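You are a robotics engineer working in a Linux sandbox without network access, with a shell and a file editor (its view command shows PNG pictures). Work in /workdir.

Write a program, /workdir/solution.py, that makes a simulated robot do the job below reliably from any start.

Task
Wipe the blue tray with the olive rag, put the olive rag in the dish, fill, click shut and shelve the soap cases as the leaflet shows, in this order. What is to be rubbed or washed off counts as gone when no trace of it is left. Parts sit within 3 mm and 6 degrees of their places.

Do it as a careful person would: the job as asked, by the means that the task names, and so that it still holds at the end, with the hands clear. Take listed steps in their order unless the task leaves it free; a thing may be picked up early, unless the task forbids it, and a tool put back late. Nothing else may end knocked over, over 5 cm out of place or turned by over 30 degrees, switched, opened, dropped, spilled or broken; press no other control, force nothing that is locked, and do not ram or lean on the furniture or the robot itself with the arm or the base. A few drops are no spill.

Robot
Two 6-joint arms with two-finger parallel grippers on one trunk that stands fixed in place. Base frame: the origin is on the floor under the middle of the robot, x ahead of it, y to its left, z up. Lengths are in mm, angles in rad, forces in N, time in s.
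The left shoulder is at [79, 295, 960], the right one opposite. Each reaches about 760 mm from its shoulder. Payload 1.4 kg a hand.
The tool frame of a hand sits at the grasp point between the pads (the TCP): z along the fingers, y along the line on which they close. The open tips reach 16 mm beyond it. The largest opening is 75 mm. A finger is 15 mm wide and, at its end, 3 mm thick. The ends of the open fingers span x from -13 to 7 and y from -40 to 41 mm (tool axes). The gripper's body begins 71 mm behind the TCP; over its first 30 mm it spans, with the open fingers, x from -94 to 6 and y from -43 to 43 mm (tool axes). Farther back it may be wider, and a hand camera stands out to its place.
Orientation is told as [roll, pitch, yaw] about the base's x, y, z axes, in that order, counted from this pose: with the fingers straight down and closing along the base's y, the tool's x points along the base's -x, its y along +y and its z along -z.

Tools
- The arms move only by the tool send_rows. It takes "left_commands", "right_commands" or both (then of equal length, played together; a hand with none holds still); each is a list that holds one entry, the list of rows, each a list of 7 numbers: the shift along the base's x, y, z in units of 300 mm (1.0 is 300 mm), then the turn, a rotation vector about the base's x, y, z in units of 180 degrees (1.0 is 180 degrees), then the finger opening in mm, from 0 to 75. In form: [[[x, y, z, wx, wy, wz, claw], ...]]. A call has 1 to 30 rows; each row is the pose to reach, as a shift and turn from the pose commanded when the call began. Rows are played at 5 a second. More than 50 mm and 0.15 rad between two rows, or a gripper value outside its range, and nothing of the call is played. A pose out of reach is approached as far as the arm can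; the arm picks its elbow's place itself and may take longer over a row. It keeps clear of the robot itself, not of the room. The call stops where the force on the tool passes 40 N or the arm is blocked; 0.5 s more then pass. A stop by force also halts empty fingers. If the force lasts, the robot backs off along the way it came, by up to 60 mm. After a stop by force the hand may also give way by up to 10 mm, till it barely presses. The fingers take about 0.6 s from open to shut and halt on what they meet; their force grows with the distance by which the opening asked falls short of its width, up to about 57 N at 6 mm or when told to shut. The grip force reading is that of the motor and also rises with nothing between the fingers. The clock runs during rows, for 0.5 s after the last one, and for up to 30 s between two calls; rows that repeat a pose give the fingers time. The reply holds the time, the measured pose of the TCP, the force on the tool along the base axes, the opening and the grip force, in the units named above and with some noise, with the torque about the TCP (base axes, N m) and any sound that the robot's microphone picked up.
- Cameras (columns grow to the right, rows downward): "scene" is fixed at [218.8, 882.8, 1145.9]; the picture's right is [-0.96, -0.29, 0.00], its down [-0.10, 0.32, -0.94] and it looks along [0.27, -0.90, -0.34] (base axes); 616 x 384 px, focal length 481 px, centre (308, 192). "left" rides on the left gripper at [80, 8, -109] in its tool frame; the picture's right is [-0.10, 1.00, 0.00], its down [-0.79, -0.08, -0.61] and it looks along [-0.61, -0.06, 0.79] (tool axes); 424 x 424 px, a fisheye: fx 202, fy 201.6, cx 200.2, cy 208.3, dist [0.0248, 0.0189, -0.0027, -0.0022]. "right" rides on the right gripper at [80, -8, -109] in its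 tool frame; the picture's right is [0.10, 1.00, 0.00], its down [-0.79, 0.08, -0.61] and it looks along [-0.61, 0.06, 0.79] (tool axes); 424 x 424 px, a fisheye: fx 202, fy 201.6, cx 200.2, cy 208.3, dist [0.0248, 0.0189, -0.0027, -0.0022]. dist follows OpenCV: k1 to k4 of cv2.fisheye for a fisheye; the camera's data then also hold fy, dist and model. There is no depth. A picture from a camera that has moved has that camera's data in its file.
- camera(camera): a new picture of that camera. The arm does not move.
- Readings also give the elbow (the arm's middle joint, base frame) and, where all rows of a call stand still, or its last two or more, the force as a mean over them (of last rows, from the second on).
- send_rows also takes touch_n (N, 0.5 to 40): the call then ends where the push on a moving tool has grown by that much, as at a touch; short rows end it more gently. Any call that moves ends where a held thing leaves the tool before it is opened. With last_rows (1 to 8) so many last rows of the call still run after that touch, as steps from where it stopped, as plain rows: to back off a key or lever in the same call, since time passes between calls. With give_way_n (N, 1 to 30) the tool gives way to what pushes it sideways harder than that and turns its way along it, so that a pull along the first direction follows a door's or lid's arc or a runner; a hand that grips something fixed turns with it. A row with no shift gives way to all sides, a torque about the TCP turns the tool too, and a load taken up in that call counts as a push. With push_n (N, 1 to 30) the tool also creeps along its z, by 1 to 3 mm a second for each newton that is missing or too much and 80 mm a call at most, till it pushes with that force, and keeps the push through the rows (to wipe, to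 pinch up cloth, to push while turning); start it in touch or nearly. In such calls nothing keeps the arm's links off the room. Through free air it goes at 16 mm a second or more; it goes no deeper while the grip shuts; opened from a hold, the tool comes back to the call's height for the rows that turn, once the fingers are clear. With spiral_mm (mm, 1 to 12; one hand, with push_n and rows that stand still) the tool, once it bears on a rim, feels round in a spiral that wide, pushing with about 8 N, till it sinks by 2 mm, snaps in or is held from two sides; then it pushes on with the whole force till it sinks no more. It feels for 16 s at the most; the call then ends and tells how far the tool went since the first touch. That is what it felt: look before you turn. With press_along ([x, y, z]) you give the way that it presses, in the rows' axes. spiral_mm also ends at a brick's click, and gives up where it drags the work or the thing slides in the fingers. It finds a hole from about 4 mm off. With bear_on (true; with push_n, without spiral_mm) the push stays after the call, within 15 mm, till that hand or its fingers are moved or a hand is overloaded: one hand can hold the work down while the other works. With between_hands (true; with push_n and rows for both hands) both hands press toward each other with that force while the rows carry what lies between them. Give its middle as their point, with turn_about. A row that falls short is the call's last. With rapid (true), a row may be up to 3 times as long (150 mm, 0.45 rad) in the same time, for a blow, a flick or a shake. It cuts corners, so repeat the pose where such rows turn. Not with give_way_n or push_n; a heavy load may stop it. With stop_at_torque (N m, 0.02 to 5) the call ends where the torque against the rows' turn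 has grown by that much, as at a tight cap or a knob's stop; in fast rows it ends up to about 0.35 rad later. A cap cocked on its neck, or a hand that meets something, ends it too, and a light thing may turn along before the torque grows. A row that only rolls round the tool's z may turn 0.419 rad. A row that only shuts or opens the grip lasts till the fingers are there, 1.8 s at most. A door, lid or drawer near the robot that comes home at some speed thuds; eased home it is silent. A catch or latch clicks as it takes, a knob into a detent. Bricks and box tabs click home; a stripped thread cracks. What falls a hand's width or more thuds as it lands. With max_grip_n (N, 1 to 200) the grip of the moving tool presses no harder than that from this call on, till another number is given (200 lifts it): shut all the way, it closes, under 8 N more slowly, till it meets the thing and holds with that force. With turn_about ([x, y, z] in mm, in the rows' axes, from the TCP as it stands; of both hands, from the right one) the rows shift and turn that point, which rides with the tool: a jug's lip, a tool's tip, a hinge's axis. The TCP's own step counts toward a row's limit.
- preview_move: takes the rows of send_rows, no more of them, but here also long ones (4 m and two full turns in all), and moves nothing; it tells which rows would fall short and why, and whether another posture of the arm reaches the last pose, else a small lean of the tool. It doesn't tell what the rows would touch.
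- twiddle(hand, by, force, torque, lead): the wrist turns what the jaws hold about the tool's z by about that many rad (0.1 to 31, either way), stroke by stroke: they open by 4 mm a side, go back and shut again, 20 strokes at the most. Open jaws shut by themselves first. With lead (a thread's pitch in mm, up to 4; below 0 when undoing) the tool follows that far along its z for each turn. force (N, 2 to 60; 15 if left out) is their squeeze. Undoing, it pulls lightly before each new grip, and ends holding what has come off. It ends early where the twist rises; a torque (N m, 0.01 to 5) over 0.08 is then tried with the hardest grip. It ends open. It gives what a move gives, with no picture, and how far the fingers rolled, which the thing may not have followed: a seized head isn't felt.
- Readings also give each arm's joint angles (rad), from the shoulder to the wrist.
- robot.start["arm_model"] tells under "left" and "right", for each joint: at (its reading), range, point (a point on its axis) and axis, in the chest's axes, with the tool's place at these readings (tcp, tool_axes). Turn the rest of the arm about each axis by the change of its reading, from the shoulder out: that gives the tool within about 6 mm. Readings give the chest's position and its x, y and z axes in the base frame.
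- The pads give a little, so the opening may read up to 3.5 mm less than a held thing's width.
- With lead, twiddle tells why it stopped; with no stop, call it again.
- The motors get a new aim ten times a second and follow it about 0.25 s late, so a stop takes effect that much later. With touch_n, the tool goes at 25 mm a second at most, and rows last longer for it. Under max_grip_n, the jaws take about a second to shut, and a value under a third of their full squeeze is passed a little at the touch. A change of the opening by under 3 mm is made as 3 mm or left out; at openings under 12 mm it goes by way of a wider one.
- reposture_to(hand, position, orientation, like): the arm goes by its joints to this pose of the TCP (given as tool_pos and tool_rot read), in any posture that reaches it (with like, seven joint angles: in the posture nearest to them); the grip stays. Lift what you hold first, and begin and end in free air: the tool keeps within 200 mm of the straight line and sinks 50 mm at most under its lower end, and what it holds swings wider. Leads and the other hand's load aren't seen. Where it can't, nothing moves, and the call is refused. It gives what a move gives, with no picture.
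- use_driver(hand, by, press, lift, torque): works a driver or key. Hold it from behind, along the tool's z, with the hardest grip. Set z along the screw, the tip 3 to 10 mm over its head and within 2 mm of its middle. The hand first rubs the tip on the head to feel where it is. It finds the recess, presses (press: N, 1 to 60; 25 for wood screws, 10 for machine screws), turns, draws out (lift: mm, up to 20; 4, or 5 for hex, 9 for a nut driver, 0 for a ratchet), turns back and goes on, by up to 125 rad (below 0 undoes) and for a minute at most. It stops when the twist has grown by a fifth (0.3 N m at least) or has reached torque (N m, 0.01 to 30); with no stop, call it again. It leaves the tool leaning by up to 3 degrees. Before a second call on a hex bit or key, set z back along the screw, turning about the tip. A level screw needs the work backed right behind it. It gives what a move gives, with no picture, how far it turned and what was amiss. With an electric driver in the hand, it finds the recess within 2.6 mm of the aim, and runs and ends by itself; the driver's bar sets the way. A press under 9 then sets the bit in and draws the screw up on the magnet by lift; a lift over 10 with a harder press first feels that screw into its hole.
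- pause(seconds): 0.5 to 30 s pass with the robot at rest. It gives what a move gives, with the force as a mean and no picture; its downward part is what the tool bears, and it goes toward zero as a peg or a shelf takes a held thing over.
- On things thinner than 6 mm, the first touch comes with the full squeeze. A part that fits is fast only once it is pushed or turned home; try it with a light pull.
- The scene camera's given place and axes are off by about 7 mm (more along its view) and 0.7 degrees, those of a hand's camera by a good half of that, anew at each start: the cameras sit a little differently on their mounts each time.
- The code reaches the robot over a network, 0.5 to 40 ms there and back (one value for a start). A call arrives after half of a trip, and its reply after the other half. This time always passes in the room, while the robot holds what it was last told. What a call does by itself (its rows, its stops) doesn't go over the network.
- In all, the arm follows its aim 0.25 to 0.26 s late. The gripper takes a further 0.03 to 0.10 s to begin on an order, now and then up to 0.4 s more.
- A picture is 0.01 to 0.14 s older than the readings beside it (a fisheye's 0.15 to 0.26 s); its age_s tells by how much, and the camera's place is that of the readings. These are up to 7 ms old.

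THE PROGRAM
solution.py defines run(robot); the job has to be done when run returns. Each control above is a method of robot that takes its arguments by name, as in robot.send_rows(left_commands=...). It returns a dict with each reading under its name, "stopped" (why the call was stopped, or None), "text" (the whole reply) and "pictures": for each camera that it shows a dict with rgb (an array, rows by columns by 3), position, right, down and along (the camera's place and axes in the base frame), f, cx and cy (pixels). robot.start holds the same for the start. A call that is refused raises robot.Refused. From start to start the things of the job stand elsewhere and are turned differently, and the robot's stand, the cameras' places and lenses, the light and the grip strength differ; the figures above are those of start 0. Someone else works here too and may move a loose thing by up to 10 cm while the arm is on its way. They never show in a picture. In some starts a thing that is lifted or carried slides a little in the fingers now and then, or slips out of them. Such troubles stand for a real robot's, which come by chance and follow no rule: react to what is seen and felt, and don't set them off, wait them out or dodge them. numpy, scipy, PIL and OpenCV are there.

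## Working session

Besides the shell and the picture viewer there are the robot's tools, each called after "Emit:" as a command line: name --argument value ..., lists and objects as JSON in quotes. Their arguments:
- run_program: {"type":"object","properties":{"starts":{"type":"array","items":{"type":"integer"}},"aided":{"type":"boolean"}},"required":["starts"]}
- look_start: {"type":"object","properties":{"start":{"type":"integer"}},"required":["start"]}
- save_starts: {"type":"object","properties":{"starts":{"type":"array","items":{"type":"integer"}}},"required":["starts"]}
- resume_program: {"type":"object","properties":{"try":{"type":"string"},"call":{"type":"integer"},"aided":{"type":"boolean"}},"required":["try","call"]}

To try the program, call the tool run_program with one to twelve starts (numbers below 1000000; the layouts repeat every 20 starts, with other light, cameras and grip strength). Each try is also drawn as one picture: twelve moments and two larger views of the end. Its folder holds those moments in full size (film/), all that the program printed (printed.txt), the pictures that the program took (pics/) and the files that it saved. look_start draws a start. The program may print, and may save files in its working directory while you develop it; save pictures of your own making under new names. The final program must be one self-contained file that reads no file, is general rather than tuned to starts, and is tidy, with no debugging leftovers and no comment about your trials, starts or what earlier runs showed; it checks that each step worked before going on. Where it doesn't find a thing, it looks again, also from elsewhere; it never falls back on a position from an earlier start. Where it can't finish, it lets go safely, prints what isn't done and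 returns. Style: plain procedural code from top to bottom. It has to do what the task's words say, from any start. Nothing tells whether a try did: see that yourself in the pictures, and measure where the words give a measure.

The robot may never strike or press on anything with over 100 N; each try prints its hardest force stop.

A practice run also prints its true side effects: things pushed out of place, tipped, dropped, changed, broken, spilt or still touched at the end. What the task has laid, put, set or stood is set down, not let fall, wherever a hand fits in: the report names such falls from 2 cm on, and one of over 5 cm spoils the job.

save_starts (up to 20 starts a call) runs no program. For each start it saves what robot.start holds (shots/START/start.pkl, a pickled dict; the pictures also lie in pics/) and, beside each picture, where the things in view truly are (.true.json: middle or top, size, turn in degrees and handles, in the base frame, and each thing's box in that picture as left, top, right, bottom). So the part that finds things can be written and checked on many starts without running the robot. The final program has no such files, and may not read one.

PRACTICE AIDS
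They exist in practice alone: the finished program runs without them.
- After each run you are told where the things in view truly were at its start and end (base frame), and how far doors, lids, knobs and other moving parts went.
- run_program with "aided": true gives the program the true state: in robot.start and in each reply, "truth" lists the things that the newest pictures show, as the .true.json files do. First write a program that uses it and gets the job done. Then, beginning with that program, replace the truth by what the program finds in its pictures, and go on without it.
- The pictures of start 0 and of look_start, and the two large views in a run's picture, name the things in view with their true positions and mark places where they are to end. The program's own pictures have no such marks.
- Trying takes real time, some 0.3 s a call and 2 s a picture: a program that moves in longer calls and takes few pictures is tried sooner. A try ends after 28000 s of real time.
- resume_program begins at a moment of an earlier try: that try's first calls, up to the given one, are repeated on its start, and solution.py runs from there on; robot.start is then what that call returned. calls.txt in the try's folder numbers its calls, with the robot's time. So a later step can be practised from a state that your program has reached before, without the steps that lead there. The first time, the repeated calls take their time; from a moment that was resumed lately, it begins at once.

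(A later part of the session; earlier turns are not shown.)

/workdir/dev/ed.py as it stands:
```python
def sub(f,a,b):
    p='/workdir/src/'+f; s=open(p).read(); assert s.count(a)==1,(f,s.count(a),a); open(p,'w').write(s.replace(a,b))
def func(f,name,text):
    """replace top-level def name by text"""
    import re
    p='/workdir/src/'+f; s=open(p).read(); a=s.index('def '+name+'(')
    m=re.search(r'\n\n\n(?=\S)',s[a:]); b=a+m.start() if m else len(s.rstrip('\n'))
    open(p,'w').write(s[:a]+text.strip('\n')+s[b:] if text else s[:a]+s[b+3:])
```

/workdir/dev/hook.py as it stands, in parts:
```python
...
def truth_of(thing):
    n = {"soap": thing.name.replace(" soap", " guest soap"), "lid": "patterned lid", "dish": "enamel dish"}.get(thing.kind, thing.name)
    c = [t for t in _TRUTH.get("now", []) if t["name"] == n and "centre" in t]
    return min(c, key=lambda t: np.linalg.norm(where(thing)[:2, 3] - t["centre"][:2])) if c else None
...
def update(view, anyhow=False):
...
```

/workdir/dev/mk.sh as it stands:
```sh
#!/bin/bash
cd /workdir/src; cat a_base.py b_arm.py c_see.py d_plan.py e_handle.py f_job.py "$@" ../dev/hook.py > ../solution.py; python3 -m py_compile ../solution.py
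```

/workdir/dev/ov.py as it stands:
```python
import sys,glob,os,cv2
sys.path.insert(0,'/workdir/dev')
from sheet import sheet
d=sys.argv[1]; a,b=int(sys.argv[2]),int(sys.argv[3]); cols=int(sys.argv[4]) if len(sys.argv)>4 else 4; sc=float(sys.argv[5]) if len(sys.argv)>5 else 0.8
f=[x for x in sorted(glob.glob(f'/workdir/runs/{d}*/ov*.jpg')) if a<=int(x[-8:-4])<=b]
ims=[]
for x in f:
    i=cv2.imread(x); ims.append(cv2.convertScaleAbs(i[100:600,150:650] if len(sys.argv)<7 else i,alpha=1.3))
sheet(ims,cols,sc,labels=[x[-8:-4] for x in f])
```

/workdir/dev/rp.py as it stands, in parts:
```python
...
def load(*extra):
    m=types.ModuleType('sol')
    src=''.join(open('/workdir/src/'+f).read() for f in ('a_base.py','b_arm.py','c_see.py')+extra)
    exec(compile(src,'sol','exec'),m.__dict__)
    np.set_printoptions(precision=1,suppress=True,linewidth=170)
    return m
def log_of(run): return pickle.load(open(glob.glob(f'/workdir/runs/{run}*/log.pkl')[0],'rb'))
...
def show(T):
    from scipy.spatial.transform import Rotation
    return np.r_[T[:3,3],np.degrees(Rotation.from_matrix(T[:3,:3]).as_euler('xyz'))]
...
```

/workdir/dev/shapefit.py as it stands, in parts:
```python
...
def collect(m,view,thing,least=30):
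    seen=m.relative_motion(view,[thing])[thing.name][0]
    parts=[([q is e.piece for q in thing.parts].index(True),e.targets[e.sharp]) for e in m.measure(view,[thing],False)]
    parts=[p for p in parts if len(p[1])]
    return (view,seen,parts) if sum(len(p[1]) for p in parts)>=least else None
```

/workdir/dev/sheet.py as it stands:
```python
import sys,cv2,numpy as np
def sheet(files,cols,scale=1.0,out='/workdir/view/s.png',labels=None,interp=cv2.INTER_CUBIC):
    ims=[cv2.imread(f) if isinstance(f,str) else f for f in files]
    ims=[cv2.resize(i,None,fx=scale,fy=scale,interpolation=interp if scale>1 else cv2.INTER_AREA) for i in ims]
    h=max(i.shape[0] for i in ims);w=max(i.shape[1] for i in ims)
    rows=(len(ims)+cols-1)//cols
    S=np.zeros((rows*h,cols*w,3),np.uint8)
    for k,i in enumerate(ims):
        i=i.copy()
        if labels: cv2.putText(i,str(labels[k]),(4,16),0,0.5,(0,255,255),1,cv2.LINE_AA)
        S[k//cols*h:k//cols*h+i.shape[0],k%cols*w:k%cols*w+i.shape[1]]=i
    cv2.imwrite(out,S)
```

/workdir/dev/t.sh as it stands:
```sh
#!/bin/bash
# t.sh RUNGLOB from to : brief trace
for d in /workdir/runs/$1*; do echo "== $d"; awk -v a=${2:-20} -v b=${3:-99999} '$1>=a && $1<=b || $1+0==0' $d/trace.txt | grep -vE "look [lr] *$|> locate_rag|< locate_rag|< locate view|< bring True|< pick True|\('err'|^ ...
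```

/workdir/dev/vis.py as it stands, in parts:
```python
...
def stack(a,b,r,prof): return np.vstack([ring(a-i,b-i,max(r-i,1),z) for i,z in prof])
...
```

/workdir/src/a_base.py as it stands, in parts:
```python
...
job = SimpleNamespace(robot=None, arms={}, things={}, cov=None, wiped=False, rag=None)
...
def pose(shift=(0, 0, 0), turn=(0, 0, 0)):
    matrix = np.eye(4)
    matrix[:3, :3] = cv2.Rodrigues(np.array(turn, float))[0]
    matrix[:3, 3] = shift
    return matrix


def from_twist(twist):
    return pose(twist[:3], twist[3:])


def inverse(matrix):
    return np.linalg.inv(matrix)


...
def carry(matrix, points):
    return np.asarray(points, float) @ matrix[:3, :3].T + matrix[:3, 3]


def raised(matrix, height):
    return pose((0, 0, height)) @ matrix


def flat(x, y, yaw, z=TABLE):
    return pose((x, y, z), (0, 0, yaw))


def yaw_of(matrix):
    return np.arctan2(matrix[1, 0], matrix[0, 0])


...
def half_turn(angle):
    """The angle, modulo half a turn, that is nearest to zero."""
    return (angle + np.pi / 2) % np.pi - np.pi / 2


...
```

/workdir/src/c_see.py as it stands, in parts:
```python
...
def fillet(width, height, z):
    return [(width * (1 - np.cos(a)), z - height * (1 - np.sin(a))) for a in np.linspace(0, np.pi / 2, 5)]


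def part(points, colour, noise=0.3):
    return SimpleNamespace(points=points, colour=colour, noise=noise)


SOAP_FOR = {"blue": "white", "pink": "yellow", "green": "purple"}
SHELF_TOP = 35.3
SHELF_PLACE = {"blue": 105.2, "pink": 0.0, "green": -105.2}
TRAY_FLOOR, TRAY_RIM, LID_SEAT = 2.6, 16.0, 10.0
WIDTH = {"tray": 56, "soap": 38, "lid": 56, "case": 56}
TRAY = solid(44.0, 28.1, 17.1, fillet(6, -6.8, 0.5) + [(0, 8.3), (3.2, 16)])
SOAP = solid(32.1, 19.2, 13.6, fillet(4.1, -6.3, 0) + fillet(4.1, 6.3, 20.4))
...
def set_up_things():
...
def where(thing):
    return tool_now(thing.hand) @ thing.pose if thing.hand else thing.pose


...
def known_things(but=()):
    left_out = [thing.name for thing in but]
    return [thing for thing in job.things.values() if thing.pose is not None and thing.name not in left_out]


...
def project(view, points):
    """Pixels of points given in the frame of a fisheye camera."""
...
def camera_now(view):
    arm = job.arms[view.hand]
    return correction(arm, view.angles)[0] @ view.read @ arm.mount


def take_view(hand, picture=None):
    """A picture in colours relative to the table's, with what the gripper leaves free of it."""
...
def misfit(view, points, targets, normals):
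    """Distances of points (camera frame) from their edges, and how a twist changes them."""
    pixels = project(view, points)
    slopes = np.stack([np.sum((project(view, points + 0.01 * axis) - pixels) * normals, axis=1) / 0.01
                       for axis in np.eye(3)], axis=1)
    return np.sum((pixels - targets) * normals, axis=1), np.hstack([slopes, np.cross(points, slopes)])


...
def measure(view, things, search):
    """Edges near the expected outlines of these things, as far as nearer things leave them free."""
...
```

View /workdir/view/s.png

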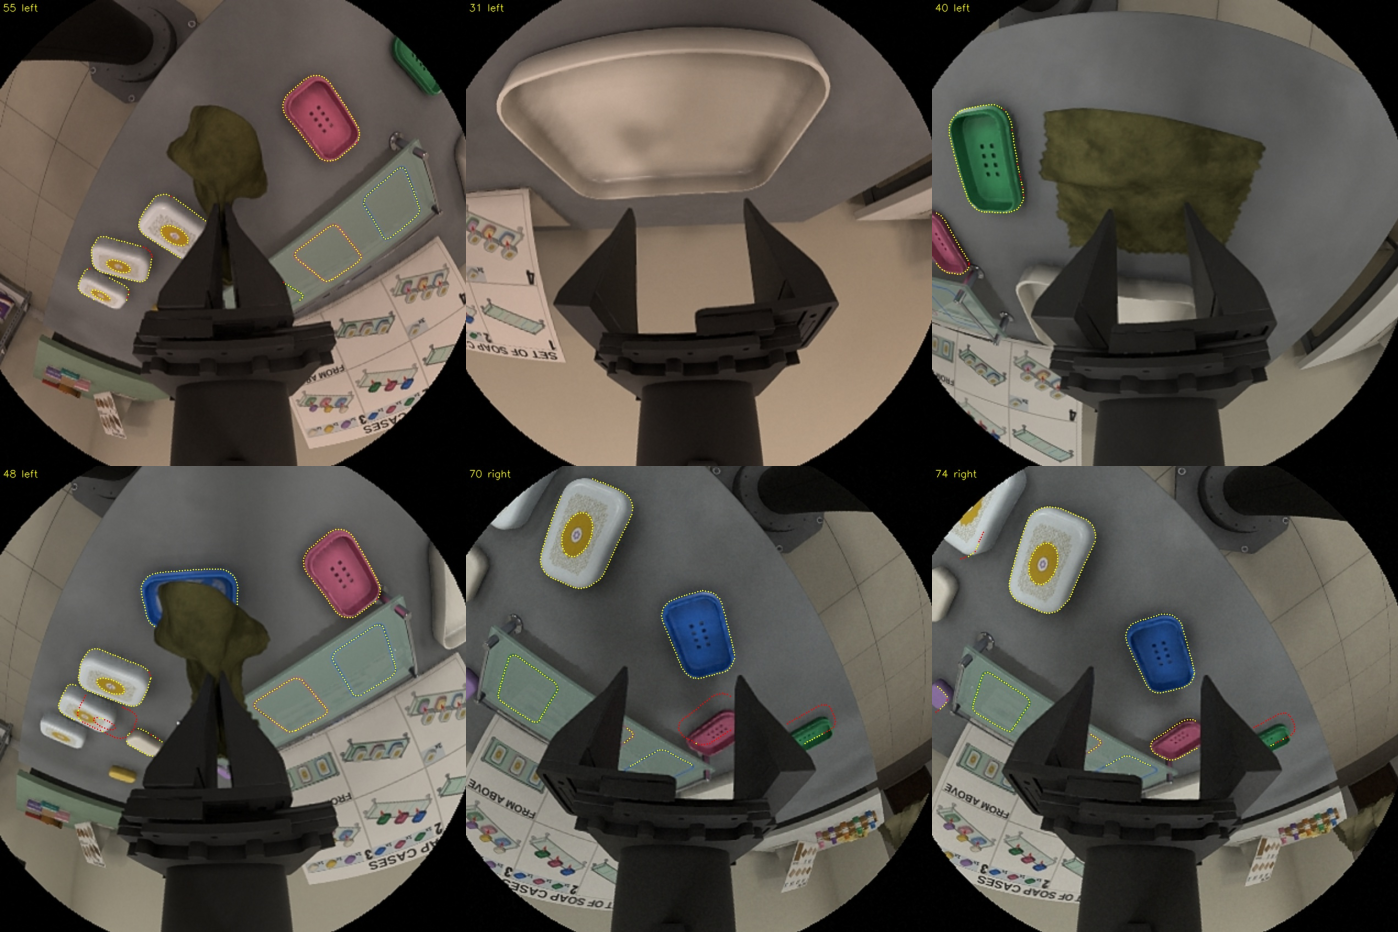

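```bash
cd /workdir; cat dev/rows.py; dev/t.sh 016_start6 820 990 | grep -E "vs goal|SHELF|pick" | cut -c1-140; dev/t.sh 016_start2 320 372 | cut -c1-250
```

```text
import sys; sys.path.insert(0,'/workdir/dev')
import rp, numpy as np
np.set_printoptions(precision=1,suppress=True,linewidth=170)
L=rp.log_of(sys.argv[1]); h=sys.argv[2]; names=tuple(sys.argv[5].split(',')) if len(sys.argv)>5 else ()
for i in range(int(sys.argv[3]),int(sys.argv[4])+1):
    n,k,r=L[i]
    if n!='camera':
        c=k.get(h+'_commands'); 
        print(i,np.array(r[h+'_tool_pos']),np.degrees(r[h+'_tool_rot']),'F',np.array(r[h+'_contact_force']),'gap',r[h+'_finger_gap'],r[h+'_finger_force'],'cmd',np.array(c[0][-1][:3])*300 if c else n,r['text'].partition('heard:')[2][:12].strip())
    elif r.get('truth'): print(i,[(t['name'][:5],t['centre'],t['yaw']) for t in r['truth'] if t['name'].startswith(names) and 'centre' in t])
 820 lies at [617.8 -75.6 775.2 -0. -0. -6.8] vs goal [ 3.4 0.7 -1.2]
 823 SHELF seen [ 4.3 0.8 -1.3] true ([610.0, -70.0, 784.0], -97.0)
 823 > pick pink tray [right tilt 35 x -6 cost 59 head -7>-6]
 872 vs goal [ 0.2 -0.7 5.1 -0.3 0.1 -0.1] hover 5.0 gap 55.7
 879 lies at [616.4 -77.1 775.2 0. -0. -6.5] vs goal [ 2.2 -1. -1. ]
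 882 SHELF seen [ 3. -0.9 -1.1] true ([609.0, -72.0, 784.0], -97.0)
 882 > pick pink tray [right tilt 35 x -6 cost 58 head -7>-6]
 938 vs goal [-0.8 -0.4 3.1 -0.2 0. -0.1] hover 5.0 gap 55.7
 945 lies at [616. -76.3 775.1 0. 0. -5.2] vs goal [ 1.9 -0. 0.4]
 948 SHELF seen [ 2.4 -0. 0.4] true ([608.0, -71.0, 784.0], -95.0)
 948 > pick pink tray [right tilt 35 x -6 cost 57 head -5>-6]
 981 vs goal [-0.8 -0.1 4.7 0.2 0.4 0.2] hover 5.0 gap 55.7
 988 lies at [615.9 -76.5 775.1 0. -0. -5.4] vs goal [ 2. -0.2 0.2]
== /workdir/runs/016_start2
 327 look r purpl:0.78 JUMP purple soap:[-2.4 -0.3 2.5 -0.9 5. 0.6]
 337 look r purpl:0.78 JUMP purple soap:[-0.4 0.6 2. 1.2 3. 0.7]
 357 vs goal [ 3. 0.9 7.9 0.5 0.7 -0.1] hover 5.4 gap 37.4
 357 > let_go purple soap [390.3 143.4 742.6 -0. -0. 27.8]
 360 REPLY send_rows stopped in row 1 (right hand): the force on the tool passed its limit at 40 N (the readings are from after the stop); the commanded pose is now the measured one ['stops 
 370 look r LOST green tray JUMP purple soap:[ 19.8 42.4 -2.6 0. -0. -31.2]
 370 lies at [390.3 192.3 740. 0. -0. -3.4] vs goal [ 22.8 43.3 -31.3]
 370 > soap_offset green tray
 370 < soap_offset inf
 370 TRUE soap in tray [ 6.2 -1. ] 753.0 -6.0 seen [23. 43.2]
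 370 > stage green tray
 370 > locate green tray
```

```bash
cd /workdir; python3 dev/rows.py 016_start2 right 352 370 green,purple | cut -c1-150; python3 dev/rows.py 016_start6 right 979 991 pink | cut -c1-150;  python3 dev/ov.py 016_start2 327 370 4 0.7
```

```text
352 [370.  149.1 778.7] [  0.4 -45.9  27. ] F [0.2 0.4 0.5] gap 37.4 7.4 cmd [-0.8 -0.4 -0.7] 
353 [369.3 149.6 778.9] [  0.4 -45.9  26.9] F [-0.3 -0.6  0.2] gap 37.4 7.6 cmd [0.8 2.4 3.7] 
354 [369.6 149.4 778.9] [  0.3 -45.9  27. ] F [1.9 2.4 0.4] gap 37.4 7.7 cmd [ 0.7 -0.9 -0.4] 
355 [369.8 149.3 778.8] [  0.4 -45.9  27. ] F [0.  0.5 0.1] gap 37.4 7.7 cmd [-0.4 -0.1 -0.4] 
356 [369.8 149.3 778.8] [  0.4 -45.9  27. ] F [ 0.7 -0.1 -0.2] gap 37.4 7.3 cmd pause 
357 [('green', [389.0, 146.0, 748.0], -61.0), ('purpl', [391.0, 148.0, 757.0], -63.0)]
358 [370.  149.2 779. ] [  0.3 -46.   26.9] F [ 0.8 -0.1 -0.6] gap 37.4 7.0 cmd [4.5 2.8 3.5] 
359 [370.2 149.  779. ] [  0.3 -46.   26.9] F [0.1 0.2 0.4] gap 39.9 0.1 cmd [0. 0. 0.] 
360 [372.6 152.8 785. ] [  1.3 -46.9  26.1] F [-0.1  0.7  0.1] gap 46.9 0.2 cmd [0. 0. 0.] 
361 [372.9 153.2 785.1] [  1.5 -47.2  25.9] F [ 0.7  0.6 -0.4] gap 41.0 0.0 cmd reposture_to 
362 [373.  153.2 785.1] [  1.4 -47.2  25.9] F [-0.6  0.2 -0.2] gap 49.9 0.0 cmd [0.3 0.4 0.1] 
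363 [374.8 155.4 787.4] [  1.7 -48.   25.7] F [ 0.6  0.3 -0.9] gap 0.0 2.1 cmd [0. 0. 0.] 
364 [373.1 152.6 785.7] [  1.  -47.2  26.3] F [-0.2 -1.4 -1.2] gap 0.0 2.5 cmd [ 2.4  2.9 10.6] 
365 [372.7 151.3 784.4] [  0.7 -46.9  26.5] F [ 0.  -0.8  1.8] gap 0.0 2.4 cmd [ -2.2  -3.5 -10. ] 
366 [373.2 152.2 785.1] [  1.  -47.2  26.3] F [-0.4  0.5  0.5] gap 4.0 0.1 cmd [0. 0. 0.] 
367 [372.7 151.  784.2] [  0.6 -46.9  26.5] F [-2.1 -1.4  0.1] gap 50.4 0.0 cmd [0. 0. 0.] 
368 [373.  148.7 830. ] [  0.3 -46.5  26.8] F [ 0.2  0.3 -1.2] gap 50.4 0.1 cmd [ 1.5 -0.6 56.1] 
369 [373.  148.7 830. ] [  0.3 -46.5  26.8] F [-0.5 -0.5 -1.4] gap 50.4 0.0 cmd pause 
370 [('green', [377.0, 188.0, 748.0], -86.0), ('purpl', [383.0, 190.0, 753.0], -92.0)]
979 [601.5 -68.4 798.9] [  0.  -34.7  -4.6] F [ 1.   0.1 -1.2] gap 55.7 10.1 cmd [-0.8 -1.  -2.4] 
980 [601.5 -68.4 798.9] [  0.  -34.7  -4.6] F [1.5 1.2 0.1] gap 55.7 10.8 cmd pause 
981 [('pink ', [608.0, -70.0, 788.0], -95.0)]
982 [601.  -68.6 794.9] [ -0.2 -34.8  -4.6] F [-3.5 -2.3  2.6] gap 55.7 9.8 cmd [ -2.6  -1.3 -11.6] 
983 [601.3 -68.7 795.4] [ -0.2 -34.8  -4.6] F [-2.1 -0.9  1.4] gap 55.7 10.3 cmd [0.2 0.6 6.7] 
984 [601.3 -68.7 795.4] [ -0.2 -34.8  -4.6] F [-1.7  0.1  0.2] gap 58.9 0.0 cmd [0. 0. 0.] 
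985 [601.3 -68.7 795.4] [ -0.2 -34.8  -4.6] F [-1.2 -1.3  0.7] gap 67.9 0.0 cmd [0. 0. 0.] 
986 [599.8 -70.3 839.8] [ -0.6 -34.1  -4.4] F [ 0.4  0.5 -1.3] gap 67.9 0.1 cmd [ 2.3 -0.  58.1] 
987 [599.8 -70.3 839.8] [ -0.6 -34.1  -4.4] F [-0.3 -0.1 -1. ] gap 67.9 0.1 cmd pause 
988 [('pink ', [608.0, -71.0, 784.0], -95.0)]
989 [607.4 -70.1 857.8] [  0.4 -38.6  22.5] F [ 1.9 -0.5 -0.6] gap 74.8 0.0 cmd [ 8.2 -3.1 13. ] 
990 [607.4 -70.2 857.8] [  0.4 -38.6  22.5] F [-0.1 -0.2  0. ] gap 74.8 0.1 cmd pause 
991 [('pink ', [608.0, -71.0, 784.0], -95.0)]
```

View /workdir/view/s.png

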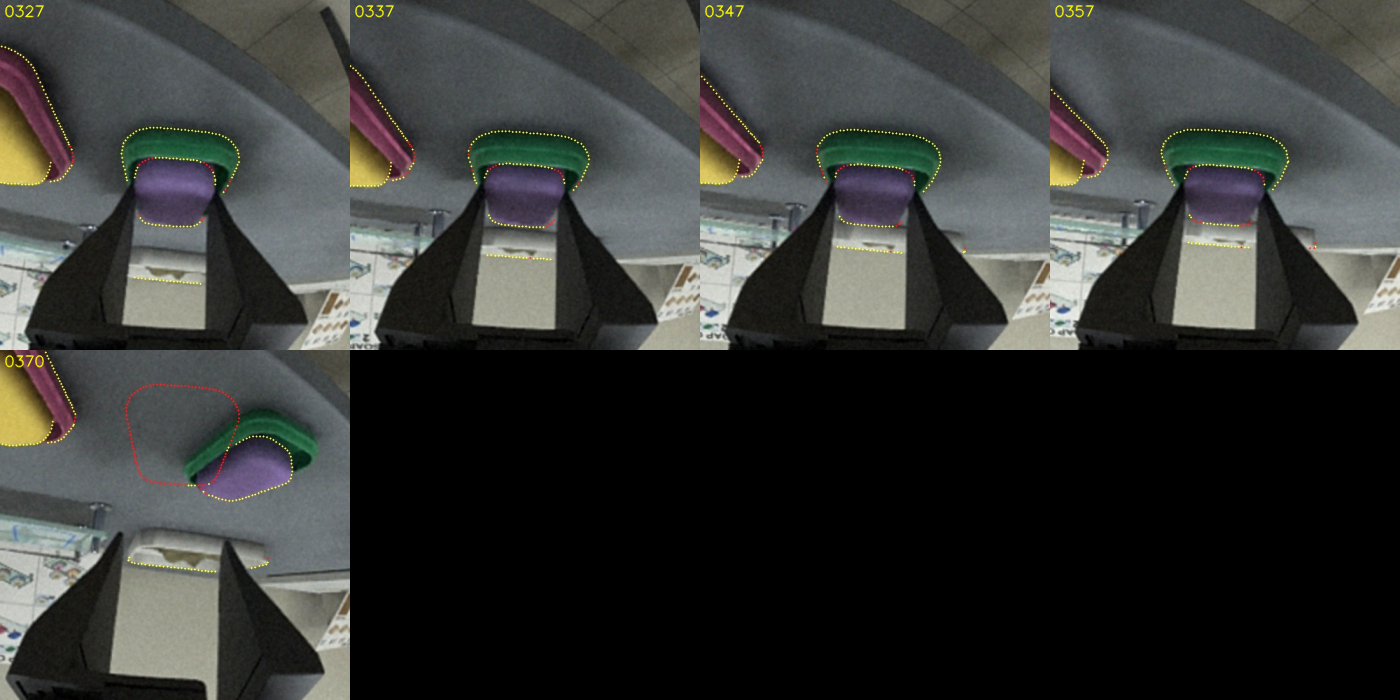

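```bash
cd /workdir; cat > dev/cmp.py <<'E'
import sys,pickle,glob; sys.path.insert(0,'/workdir/dev')
import rp, numpy as np
np.set_printoptions(precision=1,suppress=True,linewidth=200)
run=sys.argv[1]; L=rp.log_of(run); S=pickle.load(open(glob.glob(f'/workdir/runs/{run}*/states.pkl')[0],'rb'))
H={'tray':8,'soap':10.3,'lid':12,'case':8}
for n,h,cam,tool,things,shares,pre in S:
    if not int(sys.argv[2])<=n<=int(sys.argv[3]): continue
    out=[f'{n} {h[0]} tool {tool[:3,3]} tilt {180-np.degrees(np.arccos(tool[2,2])):.0f}']
    for name in sys.argv[4].split(','):
        for k,(T,hand,kind) in things.items():
            if not k.startswith(name): continue
            if kind=='shelf': out.append(f'shelf {rp.show(T)[[0,1,5]]} {shares.get(k,0):.2f}'); continue
            c=T[:3,:3]@[0,0,H[kind]]+T[:3,3]; tn={'soap':k.replace(' soap',' guest soap'),'lid':'patterned lid'}.get(kind,k)
            q=[t for t in L[n][2].get('truth',[]) if t['name']==tn]
            q=min(q,key=lambda t:np.linalg.norm(c-t['centre'])) if q else None
            out.append(f"{k[:6]}{'*' if hand else ''} {c} t{np.degrees(np.arccos(min(1,T[2,2]))):.0f} {shares.get(k,0):.2f}"+(f" err {c-q['centre']} t{q['tilt']}" if q else ''))
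    print(' | '.join(out))
E
python3 dev/cmp.py 016_start2 292 360 purple,green; python3 dev/cmp.py 016_start6 945 995 pink,shelf
```

```text
292 r tool [ 631.9 -272.4  831. ] tilt 30 | purple [ 689.8 -250.   750.3] t0 0.98 err [ 1.8 -4.   0.3] t0 | green  [385.2 140.3 748. ] t0 0.00 err [ 2.2 -1.7 -0. ] t0
296 r tool [ 671.2 -241.4  821.2] tilt 35 | purple [ 689.6 -250.3  750.3] t0 0.99 err [ 1.6 -4.3  0.3] t0 | green  [385.2 140.3 748. ] t0 0.00 err [ 2.2 -1.7 -0. ] t0
299 r tool [ 669.4 -242.1  792.4] tilt 35 | purple [ 689.6 -250.7  750.3] t0 0.96 err [ 1.6 -4.7  0.3] t0 | green  [385.2 140.3 748. ] t0 0.00 err [ 2.2 -1.7 -0. ] t0
302 r tool [ 670.5 -242.7  764.6] tilt 34 | purple [ 689.5 -251.   750.3] t0 0.89 err [ 1.5 -5.   0.3] t0 | green  [385.2 140.3 748. ] t0 0.00 err [ 2.2 -1.7 -0. ] t0
315 r tool [ 671.1 -245.2  783.6] tilt 34 | purple* [ 686.3 -251.4  765.5] t2 0.98 err [ 1.3 -4.4  1.5] t1 | green  [385.2 140.3 748. ] t0 0.00 err [ 2.2 -1.7 -0. ] t0
321 r tool [369.8 129.2 808. ] tilt 35 | purple* [384.5 137.6 789.7] t1 1.00 err [ 2.5 -1.4 -0.3] t1 | green  [385.3 139.8 748. ] t0 0.99 err [ 2.3 -2.2 -0. ] t0
324 r tool [370.3 130.  785.5] tilt 35 | purple* [385.1 138.3 767.5] t1 0.93 err [ 3.1 -1.7 -0.5] t1 | green  [385.2 139.7 748. ] t0 0.94 err [ 2.2 -2.3  0. ] t0
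327 r tool [369.4 129.  775. ] tilt 35 | purple* [382.9 136.4 759.4] t6 0.78 err [ 1.9 -2.6  2.4] t1 | green  [385.2 139.5 748. ] t0 0.97 err [ 2.2 -2.5  0. ] t0
337 r tool [373.2 132.7 773. ] tilt 42 | purple* [388.1 141.3 761.2] t3 0.78 err [ 2.1 -2.7  4.2] t6 | green  [389.7 142.7 748. ] t0 0.93 err [ 3.7 -3.3  0. ] t0
347 r tool [375.5 134.9 772.6] tilt 44 | purple* [391.  142.9 761.2] t1 0.77 err [ 1.  -2.1  4.2] t8 | green  [390.  143.2 748. ] t0 0.92 err [ 1.  -2.8  0. ] t0
357 r tool [376.5 137.1 772. ] tilt 45 | purple* [392.6 145.6 760.8] t1 0.73 err [ 1.6 -2.4  3.8] t7 | green  [390.3 143.4 748. ] t0 0.98 err [ 1.3 -2.6  0. ] t0
945 r tool [608.1 -76.5 837.3] tilt 36 | pink t [616.  -76.3 783.1] t0 0.94 err [ 8.  -5.3 -0.9] t0 | shelf [613.9 -76.2  -5.6] 1.00
948 r tool [615.1 -75.1 856.4] tilt 39 | pink t [616.2 -76.4 783.1] t0 1.00 err [ 8.2 -5.4 -0.9] t0 | shelf [613.9 -76.3  -5.6] 1.00
951 r tool [610.1 -76.6 853.6] tilt 35 | pink t [616.2 -76.4 783.1] t0 0.98 err [ 8.2 -5.4 -0.9] t0 | shelf [613.9 -76.2  -5.6] 1.00
954 r tool [610.3 -76.1 822.7] tilt 35 | pink t [616.2 -76.3 783.1] t0 0.92 err [ 8.2 -5.3 -0.9] t0 | shelf [613.9 -76.2  -5.6] 1.00
957 r tool [609.8 -76.4 796.5] tilt 35 | pink t [616.3 -76.4 783.1] t0 0.87 err [ 8.3 -5.4 -0.9] t0 | shelf [613.9 -76.2  -5.6] 1.00
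962 r tool [605.1 -78.8 810.5] tilt 34 | pink t* [610.  -79.4 798.9] t1 0.77 err [ 6.  -5.4 -0.1] t1 | shelf [613.9 -76.2  -5.6] 1.00
965 r tool [605.3 -77.5 825.8] tilt 34 | pink t* [609.5 -78.3 814.2] t1 0.86 err [ 5.5 -5.3  0.2] t1 | shelf [613.9 -76.2  -5.6] 1.00
968 r tool [606.  -77.3 807.8] tilt 35 | pink t* [610.  -78.  796.1] t1 0.62 err [ 5.  -6.   0.1] t0 | shelf [613.9 -76.2  -5.6] 1.00
971 r tool [606.4 -77.1 796.9] tilt 35 | pink t* [610.4 -77.8 785.7] t1 0.56 err [ 5.4 -5.8 -0.3] t0 | shelf [614.  -76.2  -5.6] 1.00
981 r tool [609.2 -75.5 798.6] tilt 36 | pink t* [613.1 -76.  787.7] t0 0.67 err [ 5.1 -6.  -0.3] t0 | shelf [614.  -76.2  -5.6] 1.00
988 r tool [606.7 -76.6 839.1] tilt 35 | pink t [615.9 -76.5 783.1] t0 0.94 err [ 7.9 -5.5 -0.9] t0 | shelf [613.6 -76.2  -5.6] 1.00
991 r tool [613.1 -74.7 858.1] tilt 39 | pink t [616.  -76.5 783.1] t0 1.00 err [ 8.  -5.5 -0.9] t0 | shelf [613.7 -76.3  -5.6] 1.00
994 r tool [610.9 -77.  853.4] tilt 35 | pink t [616.  -76.5 783.1] t0 0.98 err [ 8.  -5.5 -0.9] t0 | shelf [613.7 -76.2  -5.6] 1.00
```

```bash
cd /workdir; cat > dev/st.py <<'E'
"""restore a logged view with the filter state before it"""
import sys,pickle,glob; sys.path.insert(0,'/workdir/dev')
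import rp, numpy as np
from types import SimpleNamespace
def states(run): return pickle.load(open(glob.glob(f'/workdir/runs/{run}/states.pkl')[0],'rb'))
def log(run): return pickle.load(open(f'/workdir/runs/{run}/log.pkl','rb'))
def make_case(m,t):
    if hasattr(m,'becomes_case'): return m.becomes_case(t)
    up=[0,0,m.LID_SEAT]; t.kind,t.hull='case',np.vstack([m.TRAY,m.LID+up]); t.parts=[m.part(m.EMBLEM+up,'yellow',noise=.5),m.part(m.LID+up,'white'),*t.parts]
def restore(m,L,s,post=False):
    n,h,cam,tool,things,shares,pre=s
    arms,ths,cov,wiped=pickle.loads(pre)
    m.job.things={}; m.set_up_things()
    m.job.arms={k:SimpleNamespace(**v) for k,v in arms.items()}
    for k in list(m.job.things):
        if k not in ths: del m.job.things[k]; continue
        if ths[k]['kind']=='case': make_case(m,m.job.things[k])
        vars(m.job.things[k]).update(ths[k])
    c=np.float64(cov); m.job.cov=c+np.diag(np.diag(c))*1e-6; m.job.wiped=wiped
    return m.take_view(h,L[n][2]['pictures'][h])
def truth(m,L,n,t):
    tn={'soap':t.name.replace(' soap',' guest soap'),'lid':'patterned lid'}.get(t.kind,t.name)
    q=[x for x in L[n][2].get('truth',[]) if x['name']==tn and 'centre' in x]
    return min(q,key=lambda x:np.linalg.norm(m.where(t)[:2,3]-x['centre'][:2])) if q else None
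E
cat > dev/collect.py <<'E'
from st import *
m=rp.load('d_plan.py','e_handle.py','f_job.py'); out=[]
for run in sys.argv[2:]:
    L=log(run); last=None
    for s in states(run):
        if s[0]<60 and s[0] not in range(8,30): continue
        if last is not None and np.linalg.norm(s[2][:3,3]-last)<15: continue
        last=s[2][:3,3]; v=m.update(restore(m,L,s)); E=[]
        ts=[t for t in m.known_things() if t.kind!='dish' and not t.hand and not t.lost and v.shares.get(t.name,0)>0.7]
        cnt={}
        for e in m.measure(v,ts,False):
            t=e.thing; q=truth(m,L,s[0],t)
            if t.kind!='shelf' and (not q or q['tilt']>0 or np.linalg.norm(t.pose[:2,3]-q['centre'][:2])>25): continue
            k=e.sharp
            if k.sum()<5: continue
            if t.kind=='shelf': part='shelf'
            elif np.ptp(e.own[:,2])<1e-3 and e.own[0,2]>23 and abs(e.own[:,0]).max()<19 and abs(e.own[:,1]).max()<13: part='emblem'
            elif t.kind=='case': part='lid' if e.own[:,2].max()>17 else 'tray'
            else: part=t.kind
            E.append(dict(name=t.name,kind=t.kind,part=part,colour=t.colour,pose=t.pose,q=q,own=e.own[k],tg=e.targets[k],nm=e.normals[k],nz=e.noise[k]))
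        out.append(dict(run=run,n=s[0],hand=s[1],cam=m.camera_now(v),lens={k:v.lens[k] for k in('f','fy','cx','cy','dist')},E=E))
pickle.dump(out,open(sys.argv[1],'wb')); print(len(out))
E
cd dev; (python3 collect.py /tmp/c1.pkl 016_start4 016_start6 016_start3 & python3 collect.py /tmp/c2.pkl 016_start8 016_start9 016_start2; wait) 2>&1 | tail -5; python3 - <<'E'
import sys; sys.path.insert(0,'/workdir/dev')
from st import *
L=log('016_start4')
print(np.array(L[0][2]['arm_model']['left']['range']).round(2).tolist())
r=[x[2] for x in L if x[0]=='camera'][-1]
print([(t['name'],t.get('foot_top_z')) for t in r['truth']])
E
```

```text
361
486
[[-2.58, 3.02], [-1.54, 2.06], [0.0, 0.0], [0.03, 3.05], [-1.54, 1.54], [0.03, 3.11], [-2.06, 2.06]]
[('olive rag', None), ('blue tray', [776.0, 792.0]), ('dish', None), ('white guest soap', [779.0, 800.0]), ('pink tray', [776.0, 792.0]), ('yellow guest soap', [779.0, 800.0]), ('green tray', [776.0, 792.0]), ('purple guest soap', [779.0, 800.0]), ('patterned lid', [786.0, 810.0]), ('patterned lid', [786.0, 810.0]), ('patterned lid', [786.0, 810.0]), ('leaflet', [740.0, 1005.0]), ('enamel dish', [740.0, 768.0])]
```

```bash
cd /workdir/dev; cat > ba3.py <<'E'
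from st import *
import scipy.sparse as sp, scipy.sparse.linalg as sl
m=rp.load()
V=[v for f in sys.argv[1].split(',') for v in pickle.load(open(f,'rb')) if len({e['name'] for e in v['E']})>=2]
free=set(sys.argv[2].split(',')) if len(sys.argv)>2 else set()
if len(sys.argv)>3: V=[v for v in V if v['run'].endswith(tuple(sys.argv[3].split(',')))]
idx={}; sig=[]
def P(key,*s):
    if key not in idx: idx[key]=np.arange(len(sig),len(sig)+len(s)); sig.extend(s)
    return idx[key]
base={}
def basis(e):
    o=e['own']; z=np.zeros(len(o)); one=z+1; p=e['part']
    if p=='shelf':
        k=np.round(o[:,1]/105); return [np.c_[o[:,0]/47,z,z],np.c_[z,(o[:,1]-105*k)/32.5,z],np.c_[z,z,one],np.c_[z,k,z]]
    if p=='emblem': return [np.c_[o[:,0]/18,z,z],np.c_[z,o[:,1]/12,z],np.c_[z,z,one],np.c_[z,z,z]]
    hx,hy,h={'tray':(44,28,16),'lid':(44,28,23.6),'soap':(32,19,20.4)}[p]; u=(o[:,2]-(10 if p=='lid' and e['kind']=='case' else 0))/h
    return [np.c_[o[:,0]/hx,z,z],np.c_[z,o[:,1]/hy,z],np.c_[z,z,u],np.c_[z,z,1-u]]
f=lambda name,s:s if name in free else 1e-4
for v in V:
    v['i']=P((v['run'],v['n']),15,15,15,.05,.05,.05); v['l']=P(('lens',v['run'],v['hand']),f('lens',.01))
    for e in v['E']:
        q=e['q']
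        if q:
            y=m.yaw_of(e['pose']); y+=m.half_turn(np.radians(q['yaw']+90)-y); key=(v['run'],q['name'],*q['centre'],q['yaw'])
            e['base']=m.flat(*q['centre'][:2],y,e['pose'][2,3]); e['i']=P(key,.3,.3,.005)
        else:
            key=(v['run'],'shelf'); e['base']=base.setdefault(key,e['pose']); e['i']=P(key,30,30,.1)
        e['B']=basis(e); e['s']=P(('shape',e['part']),*[f(e['part'],1)]*4); e['b']=P(('px',e['part']),f('px',.5))
        lev='onshelf' if e['pose'][2,3]>770 else 'laid' if e['pose'][2,3]>741 else 'table'
        e['h']=P(('level',lev),1e-4 if lev=='table' else f('level',1)); e['c']=P(('seat',e['kind']=='case' and e['part']!='tray'),f('seat',1) if e['kind']=='case' and e['part']!='tray' else 1e-4)
sig=np.array(sig); x=np.zeros(len(sig))
for it in range(5):
    R,C,D,res,n=[],[],[],[],0; raw=[]
    for v in V:
        cam=v['cam']@m.from_twist(x[v['i']]); k=1+x[v['l']][0]; view=SimpleNamespace(lens={**v['lens'],'f':v['lens']['f']*k,'fy':v['lens']['fy']*k})
        for e in v['E']:
            d=x[e['i']]; T=m.pose((d[0],d[1],x[e['h']][0]+x[e['c']][0]))@e['base']@m.pose(turn=(0,0,d[2])); seen=m.inverse(cam)@T
            own=e['own']+sum(b*s for b,s in zip(e['B'],x[e['s']])); pts=m.carry(seen,own)
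            er,s=m.misfit(view,pts,e['tg'],e['nm']); er=er+x[e['b']]
            g=s[:,:3]@seen[:3,:3]; gw=s[:,:3]@cam[:3,:3].T
            J=np.c_[-s,gw[:,:2],g[:,1]*own[:,0]-g[:,0]*own[:,1],np.stack([np.sum(g*b,1) for b in e['B']],1),np.ones(len(er)),g[:,2],g[:,2],np.sum((e['tg']-[v['lens']['cx'],v['lens']['cy']])*e['nm'],1)]
            cols=np.r_[v['i'],e['i'],e['s'],e['b'],e['h'],e['c'],v['l']]
            w=np.sqrt(min(.5,25/len(er))*.3)/e['nz']/(np.sqrt(1+(er/(1.5*e['nz']))**2) if it>1 else 1)
            R.append(np.repeat(n+np.arange(len(er)),len(cols))); C.append(np.tile(cols,len(er))); D.append((J*w[:,None]).ravel()); res.append(er*w); n+=len(er); raw.append(er); e['er']=er; e['seen']=seen
    A=sp.csr_matrix((np.concatenate(D),(np.concatenate(R),np.concatenate(C))),shape=(n,len(sig)))
    x-=sl.spsolve((A.T@A+sp.diags(sig**-2.)).tocsc(),A.T@np.concatenate(res)+x/sig**2)
np.set_printoptions(precision=2)
print('views',len(V),'mad',np.median(abs(np.concatenate(raw))).round(3),'cost',(np.sum(np.concatenate(res)**2)).round(), np.sum((x/sig)**2).round())
for k,i in idx.items():
    if k[0] in('shape','px','level','seat') and sig[i][0]>1e-3: print(k,x[i],end='; ')
print(); print('lens',np.array([100*x[i][0] for k,i in idx.items() if k[0]=='lens']))
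for k,b in base.items(): print(k[0][4:],(b[:2,3]+x[idx[k]][:2]).round(1),np.degrees(m.yaw_of(b)+x[idx[k]][2]).round(1),end='; ')
print()
E
(python3 ba3.py /tmp/c1.pkl,/tmp/c2.pkl shelf,level > /tmp/o1 & python3 ba3.py /tmp/c1.pkl,/tmp/c2.pkl shelf,level,tray,lid,soap,emblem,seat > /tmp/o2; wait); python3 ba3.py /tmp/c1.pkl,/tmp/c2.pkl shelf,level,tray,lid,soap,emblem,seat,px,lens >/tmp/o3; cat /tmp/o[123]
```

```text
views 756 mad 0.173 cost 9387.0 479.0
('shape', 'shelf') [-0.14 -0.04  0.46 -0.47]; ('level', 'laid') [0.15]; ('level', 'onshelf') [0.91]; 
lens [ 0.  0. -0.  0.  0. -0.  0.  0. -0.  0.  0.  0.]
start4 [600.7  73.2] 6.6; start6 [605.9 -70.2] -5.6; start3 [572.3  81.8] 6.2; start8 [601.2  22.4] 2.5; start9 [577.9  -8.4] -1.8; start2 [598.3 -17.4] -0.4; 
views 756 mad 0.143 cost 6913.0 472.0
('shape', 'shelf') [-0.13  0.01  0.33 -0.31]; ('shape', 'tray') [ 0.1   0.12 -0.87  0.42]; ('shape', 'emblem') [ 0.17  0.13 -0.    0.  ]; ('shape', 'lid') [-0.11 -0.06 -0.36 -0.33]; ('shape', 'soap') [ 0.01 -0.05 -0.47  0.81]; ('level', 'laid') [0.21]; ('seat', True) [1.48]; ('level', 'onshelf') [-0.43]; 
lens [ 0.  0. -0.  0.  0. -0.  0.  0. -0.  0.  0.  0.]
start4 [600.6  73.2] 6.6; start6 [605.8 -70.2] -5.5; start3 [572.2  81.8] 6.2; start8 [601.2  22.4] 2.5; start9 [577.9  -8.5] -1.8; start2 [598.1 -17.5] -0.4; 
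views 756 mad 0.143 cost 6793.0 466.0
('shape', 'shelf') [ 0.04  0.1   0.14 -0.31]; ('px', 'shelf') [-0.1]; ('shape', 'tray') [ 0.35  0.39 -0.7   0.12]; ('px', 'tray') [-0.3]; ('shape', 'emblem') [ 0.1   0.07 -0.07  0.  ]; ('px', 'emblem') [0.06]; ('shape', 'lid') [-0.08 -0.05 -0.43 -0.41]; ('px', 'lid') [-0.01]; ('shape', 'soap') [ 0.33  0.31 -0.08  0.31]; ('px', 'soap') [-0.42]; ('level', 'laid') [0.09]; ('seat', True) [1.39]; ('level', 'onshelf') [-0.44]; 
lens [ 0.23  0.22  0.06  0.2   0.5  -0.02  0.37  0.23 -0.09  0.27  0.39  0.37]
start4 [600.7  73.2] 6.6; start6 [605.8 -70.2] -5.5; start3 [572.2  81.8] 6.3; start8 [601.3  22.3] 2.5; start9 [578.   -8.5] -1.8; start2 [598.2 -17.5] -0.4; 
```

```bash
cd /workdir/dev; sed -i "s/e\['s'\]=P(('shape',e\['part'\])/e['s']=P(('shape',e['part'],e['kind'][0]+(e['colour'][0]+str(int(e['pose'][2,3]>741)) if e['kind']=='soap' else ''))/" ba3.py; python3 ba3.py /tmp/c1.pkl,/tmp/c2.pkl shelf,level,tray,lid,soap,emblem | head -2; cat > zoom.py <<'E'
from st import *
import cv2
from sheet import sheet
m=rp.load('d_plan.py','e_handle.py','f_job.py'); run=sys.argv[1]; L=log(run); S={s[0]:s for s in states(run)}; ims=[]
for n in map(int,sys.argv[3].split(',')):
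    v=m.update(restore(m,L,S[n])); t=[t for t in m.known_things() if t.name.startswith(sys.argv[2])][0]
    seen=m.inverse(m.camera_now(v))@m.where(t); u=m.project(v,m.carry(seen,t.hull)); c=(u.max(0)+u.min(0))/2; half=np.ptp(u,axis=0).max()/2+12; s=300/half
    M=np.array([[s,0,300-s*c[0]],[0,s,300-s*c[1]]])
    im=cv2.warpAffine(np.uint8(255*np.clip(v.rgb[...,::-1]/230,0,1)**.7),M,(600,600),flags=cv2.INTER_CUBIC)
    for e in m.measure(v,[t],False):
        for a,b,ok,nz in zip(m.project(v,m.carry(seen,e.own)),e.targets,e.sharp,e.noise):
            cv2.circle(im,tuple(np.int32(np.round(M@[*a,1]))),1,(0,255,255) if ok and np.linalg.norm(a-b)<2.2*nz else (0,0,255),-1)
    cv2.putText(im,f'{n} {v.shares.get(t.name,0):.2f}',(5,20),0,.6,(0,255,0)); ims.append(im)
sheet(ims,3,0.85)
E
python3 zoom.py 016_start6 pink 957,962,981
```

```text
views 756 mad 0.138 cost 6625.0 452.0
('shape', 'shelf', 's') [-0.05  0.04  0.26 -0.2 ]; ('shape', 'tray', 't') [ 0.04  0.1  -0.62  1.12]; ('shape', 'emblem', 'l') [0.13 0.11 0.05 0.  ]; ('shape', 'lid', 'l') [-0.11 -0.12 -0.22 -0.2 ]; ('shape', 'soap', 'sp0') [-0.22 -0.26 -0.33  0.79]; ('shape', 'soap', 'sy0') [-0.06 -0.18 -0.28  0.49]; ('shape', 'soap', 'sw0') [-0.14 -0.13 -0.26  0.63]; ('shape', 'soap', 'sw1') [ 0.08  0.03 -0.22  0.21]; ('level', 'laid') [0.05]; ('shape', 'soap', 'sy1') [-0.09 -0.12  0.08  0.1 ]; ('shape', 'soap', 'sp1') [ 0.23  0.21 -0.4   0.28]; ('shape', 'emblem', 'c') [0.27 0.16 0.38 0.  ]; ('shape', 'lid', 'c') [ 0.01  0.   -0.   -0.  ]; ('shape', 'tray', 'c') [ 0.31  0.21 -1.31 -0.84]; ('level', 'onshelf') [0.64]; 
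```

View /workdir/view/s.png

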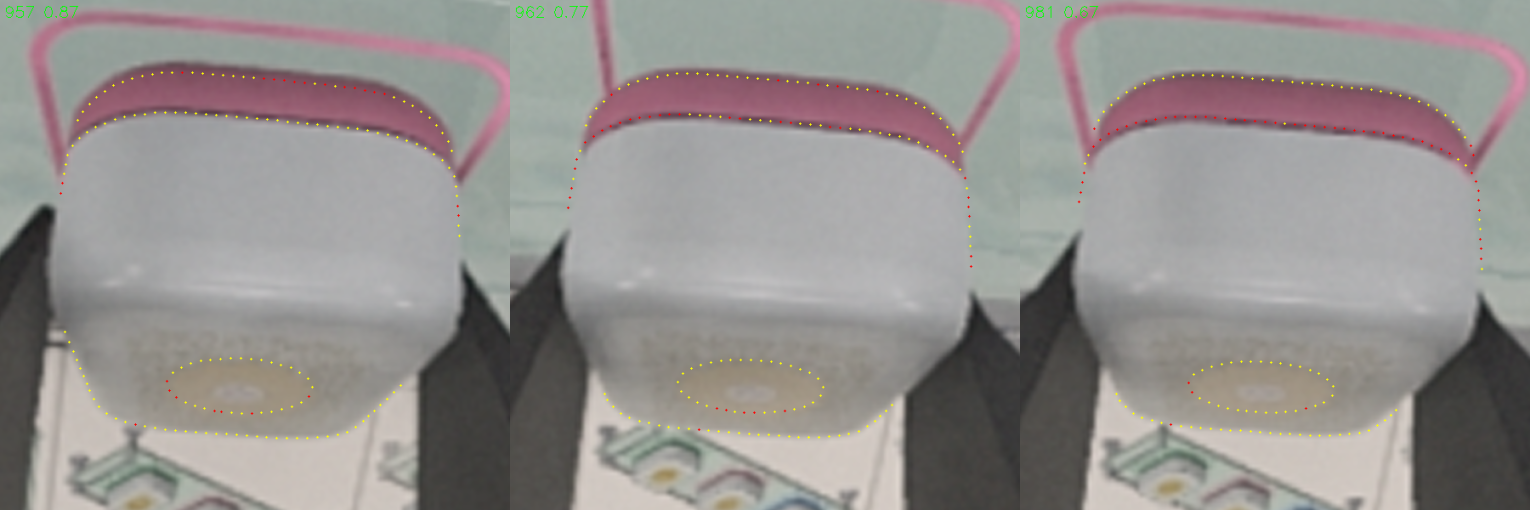

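```bash
cd /workdir/dev; python3 - <<'E'
import sys; sys.path.insert(0,'/workdir/dev')
from ed import *
sub('c_see.py','fillet(6, -6.8, 0.5) + [(0, 8.3), (3.2, 16)]','fillet(5, -6, 0) + [(0, 8.3), (3.4, 15.5)]')
sub('c_see.py','SHELF_TOP = 35.3','SHELF_TOP = 35.8')
sub('c_see.py','{"blue": 105.2, "pink": 0.0, "green": -105.2}','{"blue": 105.0, "pink": 0.0, "green": -105.0}')
s=open('collect.py').read()
s=s.replace("and not t.hand and not t.lost and v.shares.get(t.name,0)>0.7","and not t.lost and v.shares.get(t.name,0)>0.6").replace("q['tilt']>0 or","(q['tilt']>0 and not t.hand) or").replace("pose=t.pose,","pose=m.where(t),held=bool(t.hand),")
s=s.replace("v=m.update(restore(m,L,s))","v=restore(m,L,s)\n        for t in m.known_things():\n            if not t.hand and t.pose[2,3]>770: t.pose=m.raised(t.pose,m.TABLE+m.SHELF_TOP-t.pose[2,3])\n        m.update(v)")
open('collect.py','w').write(s)
s=open('ba3.py').read()
s=s.replace("        if q:\n","""        if e['held']:
            c=m.carry(e['pose'],(0,0,{'soap':10.3,'lid':12}.get(e['kind'],8))); e['base']=m.pose(q['centre']-c)@e['pose']; e['i']=P((v['run'],v['n'],'held'),.3,.3,.02,.3,.02,.03)
        elif q:
""").replace("P(key,.3,.3,.005)","P(key,.3,.3,.005,1e-4,1e-6,1e-6)").replace("P(key,30,30,.1)","P(key,30,30,.1,1e-4,1e-6,1e-6)")
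s=s.replace("lev='onshelf' if","lev='table' if e['held'] else 'onshelf' if").replace("x[e['h']][0]+x[e['c']][0]))@e['base']@m.pose(turn=(0,0,d[2]))","d[3]+x[e['h']][0]+x[e['c']][0]))@e['base']@m.pose(turn=(d[4],d[5],d[2]))")
s=s.replace("g[:,1]*own[:,0]-g[:,0]*own[:,1],","g[:,1]*own[:,0]-g[:,0]*own[:,1],gw[:,2],np.cross(own,g)[:,:2],")
s=s.replace("e['kind'][0]+(e['colour'][0]+str(int(e['pose'][2,3]>741)) if e['kind']=='soap' else '')","e['kind'][0]+('H' if e['held'] else 'U' if e['pose'][2,3]>741 else 'T')")
s=s.replace("print(k,x[i],end='; ')","print(*k,x[i],sum(len(e['er']) for v in V for e in v['E'] if e['s'][0]==i[0]),np.median(abs(np.concatenate([[0]]+[e['er'] for v in V for e in v['E'] if e['s'][0]==i[0]]))).round(2))")
open('ba3.py','w').write(s)
E
cat > cal.sh <<'E'
cd /workdir/dev; (python3 collect.py /tmp/c1.pkl 016_start4 016_start6 016_start3 & python3 collect.py /tmp/c2.pkl 016_start8 016_start9 016_start2; wait) >/dev/null; python3 ba3.py /tmp/c1.pkl,/tmp/c2.pkl shelf,tray,lid,soap,emblem | sort | grep -v "^lens"
E
bash cal.sh
```

```text
shape emblem cT [0.23 0.14 0.19 0.  ] 6862 0.27
shape emblem cU [0.3  0.17 0.43 0.  ] 12329 0.2
shape emblem lT [ 0.13  0.11 -0.04  0.  ] 11948 0.23
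shape lid cT [ 0.07 -0.   -0.12 -0.27] 20125 0.13
shape lid cU [-0.05 -0.02  0.05  0.06] 39210 0.14
shape lid lT [-0.12 -0.12 -0.3  -0.29] 32666 0.11
shape shelf sT [-0.05  0.05 -0.4   0.01] 68083 0.08
shape soap sT [-0.12 -0.18 -0.37  0.66] 8829 0.17
shape soap sU [ 0.02  0.01 -0.18  0.26] 15563 0.13
shape tray cT [ 0.4   0.36 -0.35  0.04] 4224 0.22
shape tray cU [ 0.03  0.   -0.74  0.01] 14397 0.18
shape tray tT [-0.05 -0.02 -0.02  1.59] 56325 0.23
start4 [600.7  73.2] 6.6; start6 [606.  -70.3] -5.5; start3 [572.6  81.9] 6.2; start8 [601.5  22.4] 2.5; start9 [578.   -8.5] -1.8; start2 [598.3 -17.5] -0.4; 
views 756 mad 0.134 cost 6537.0 434.0
```

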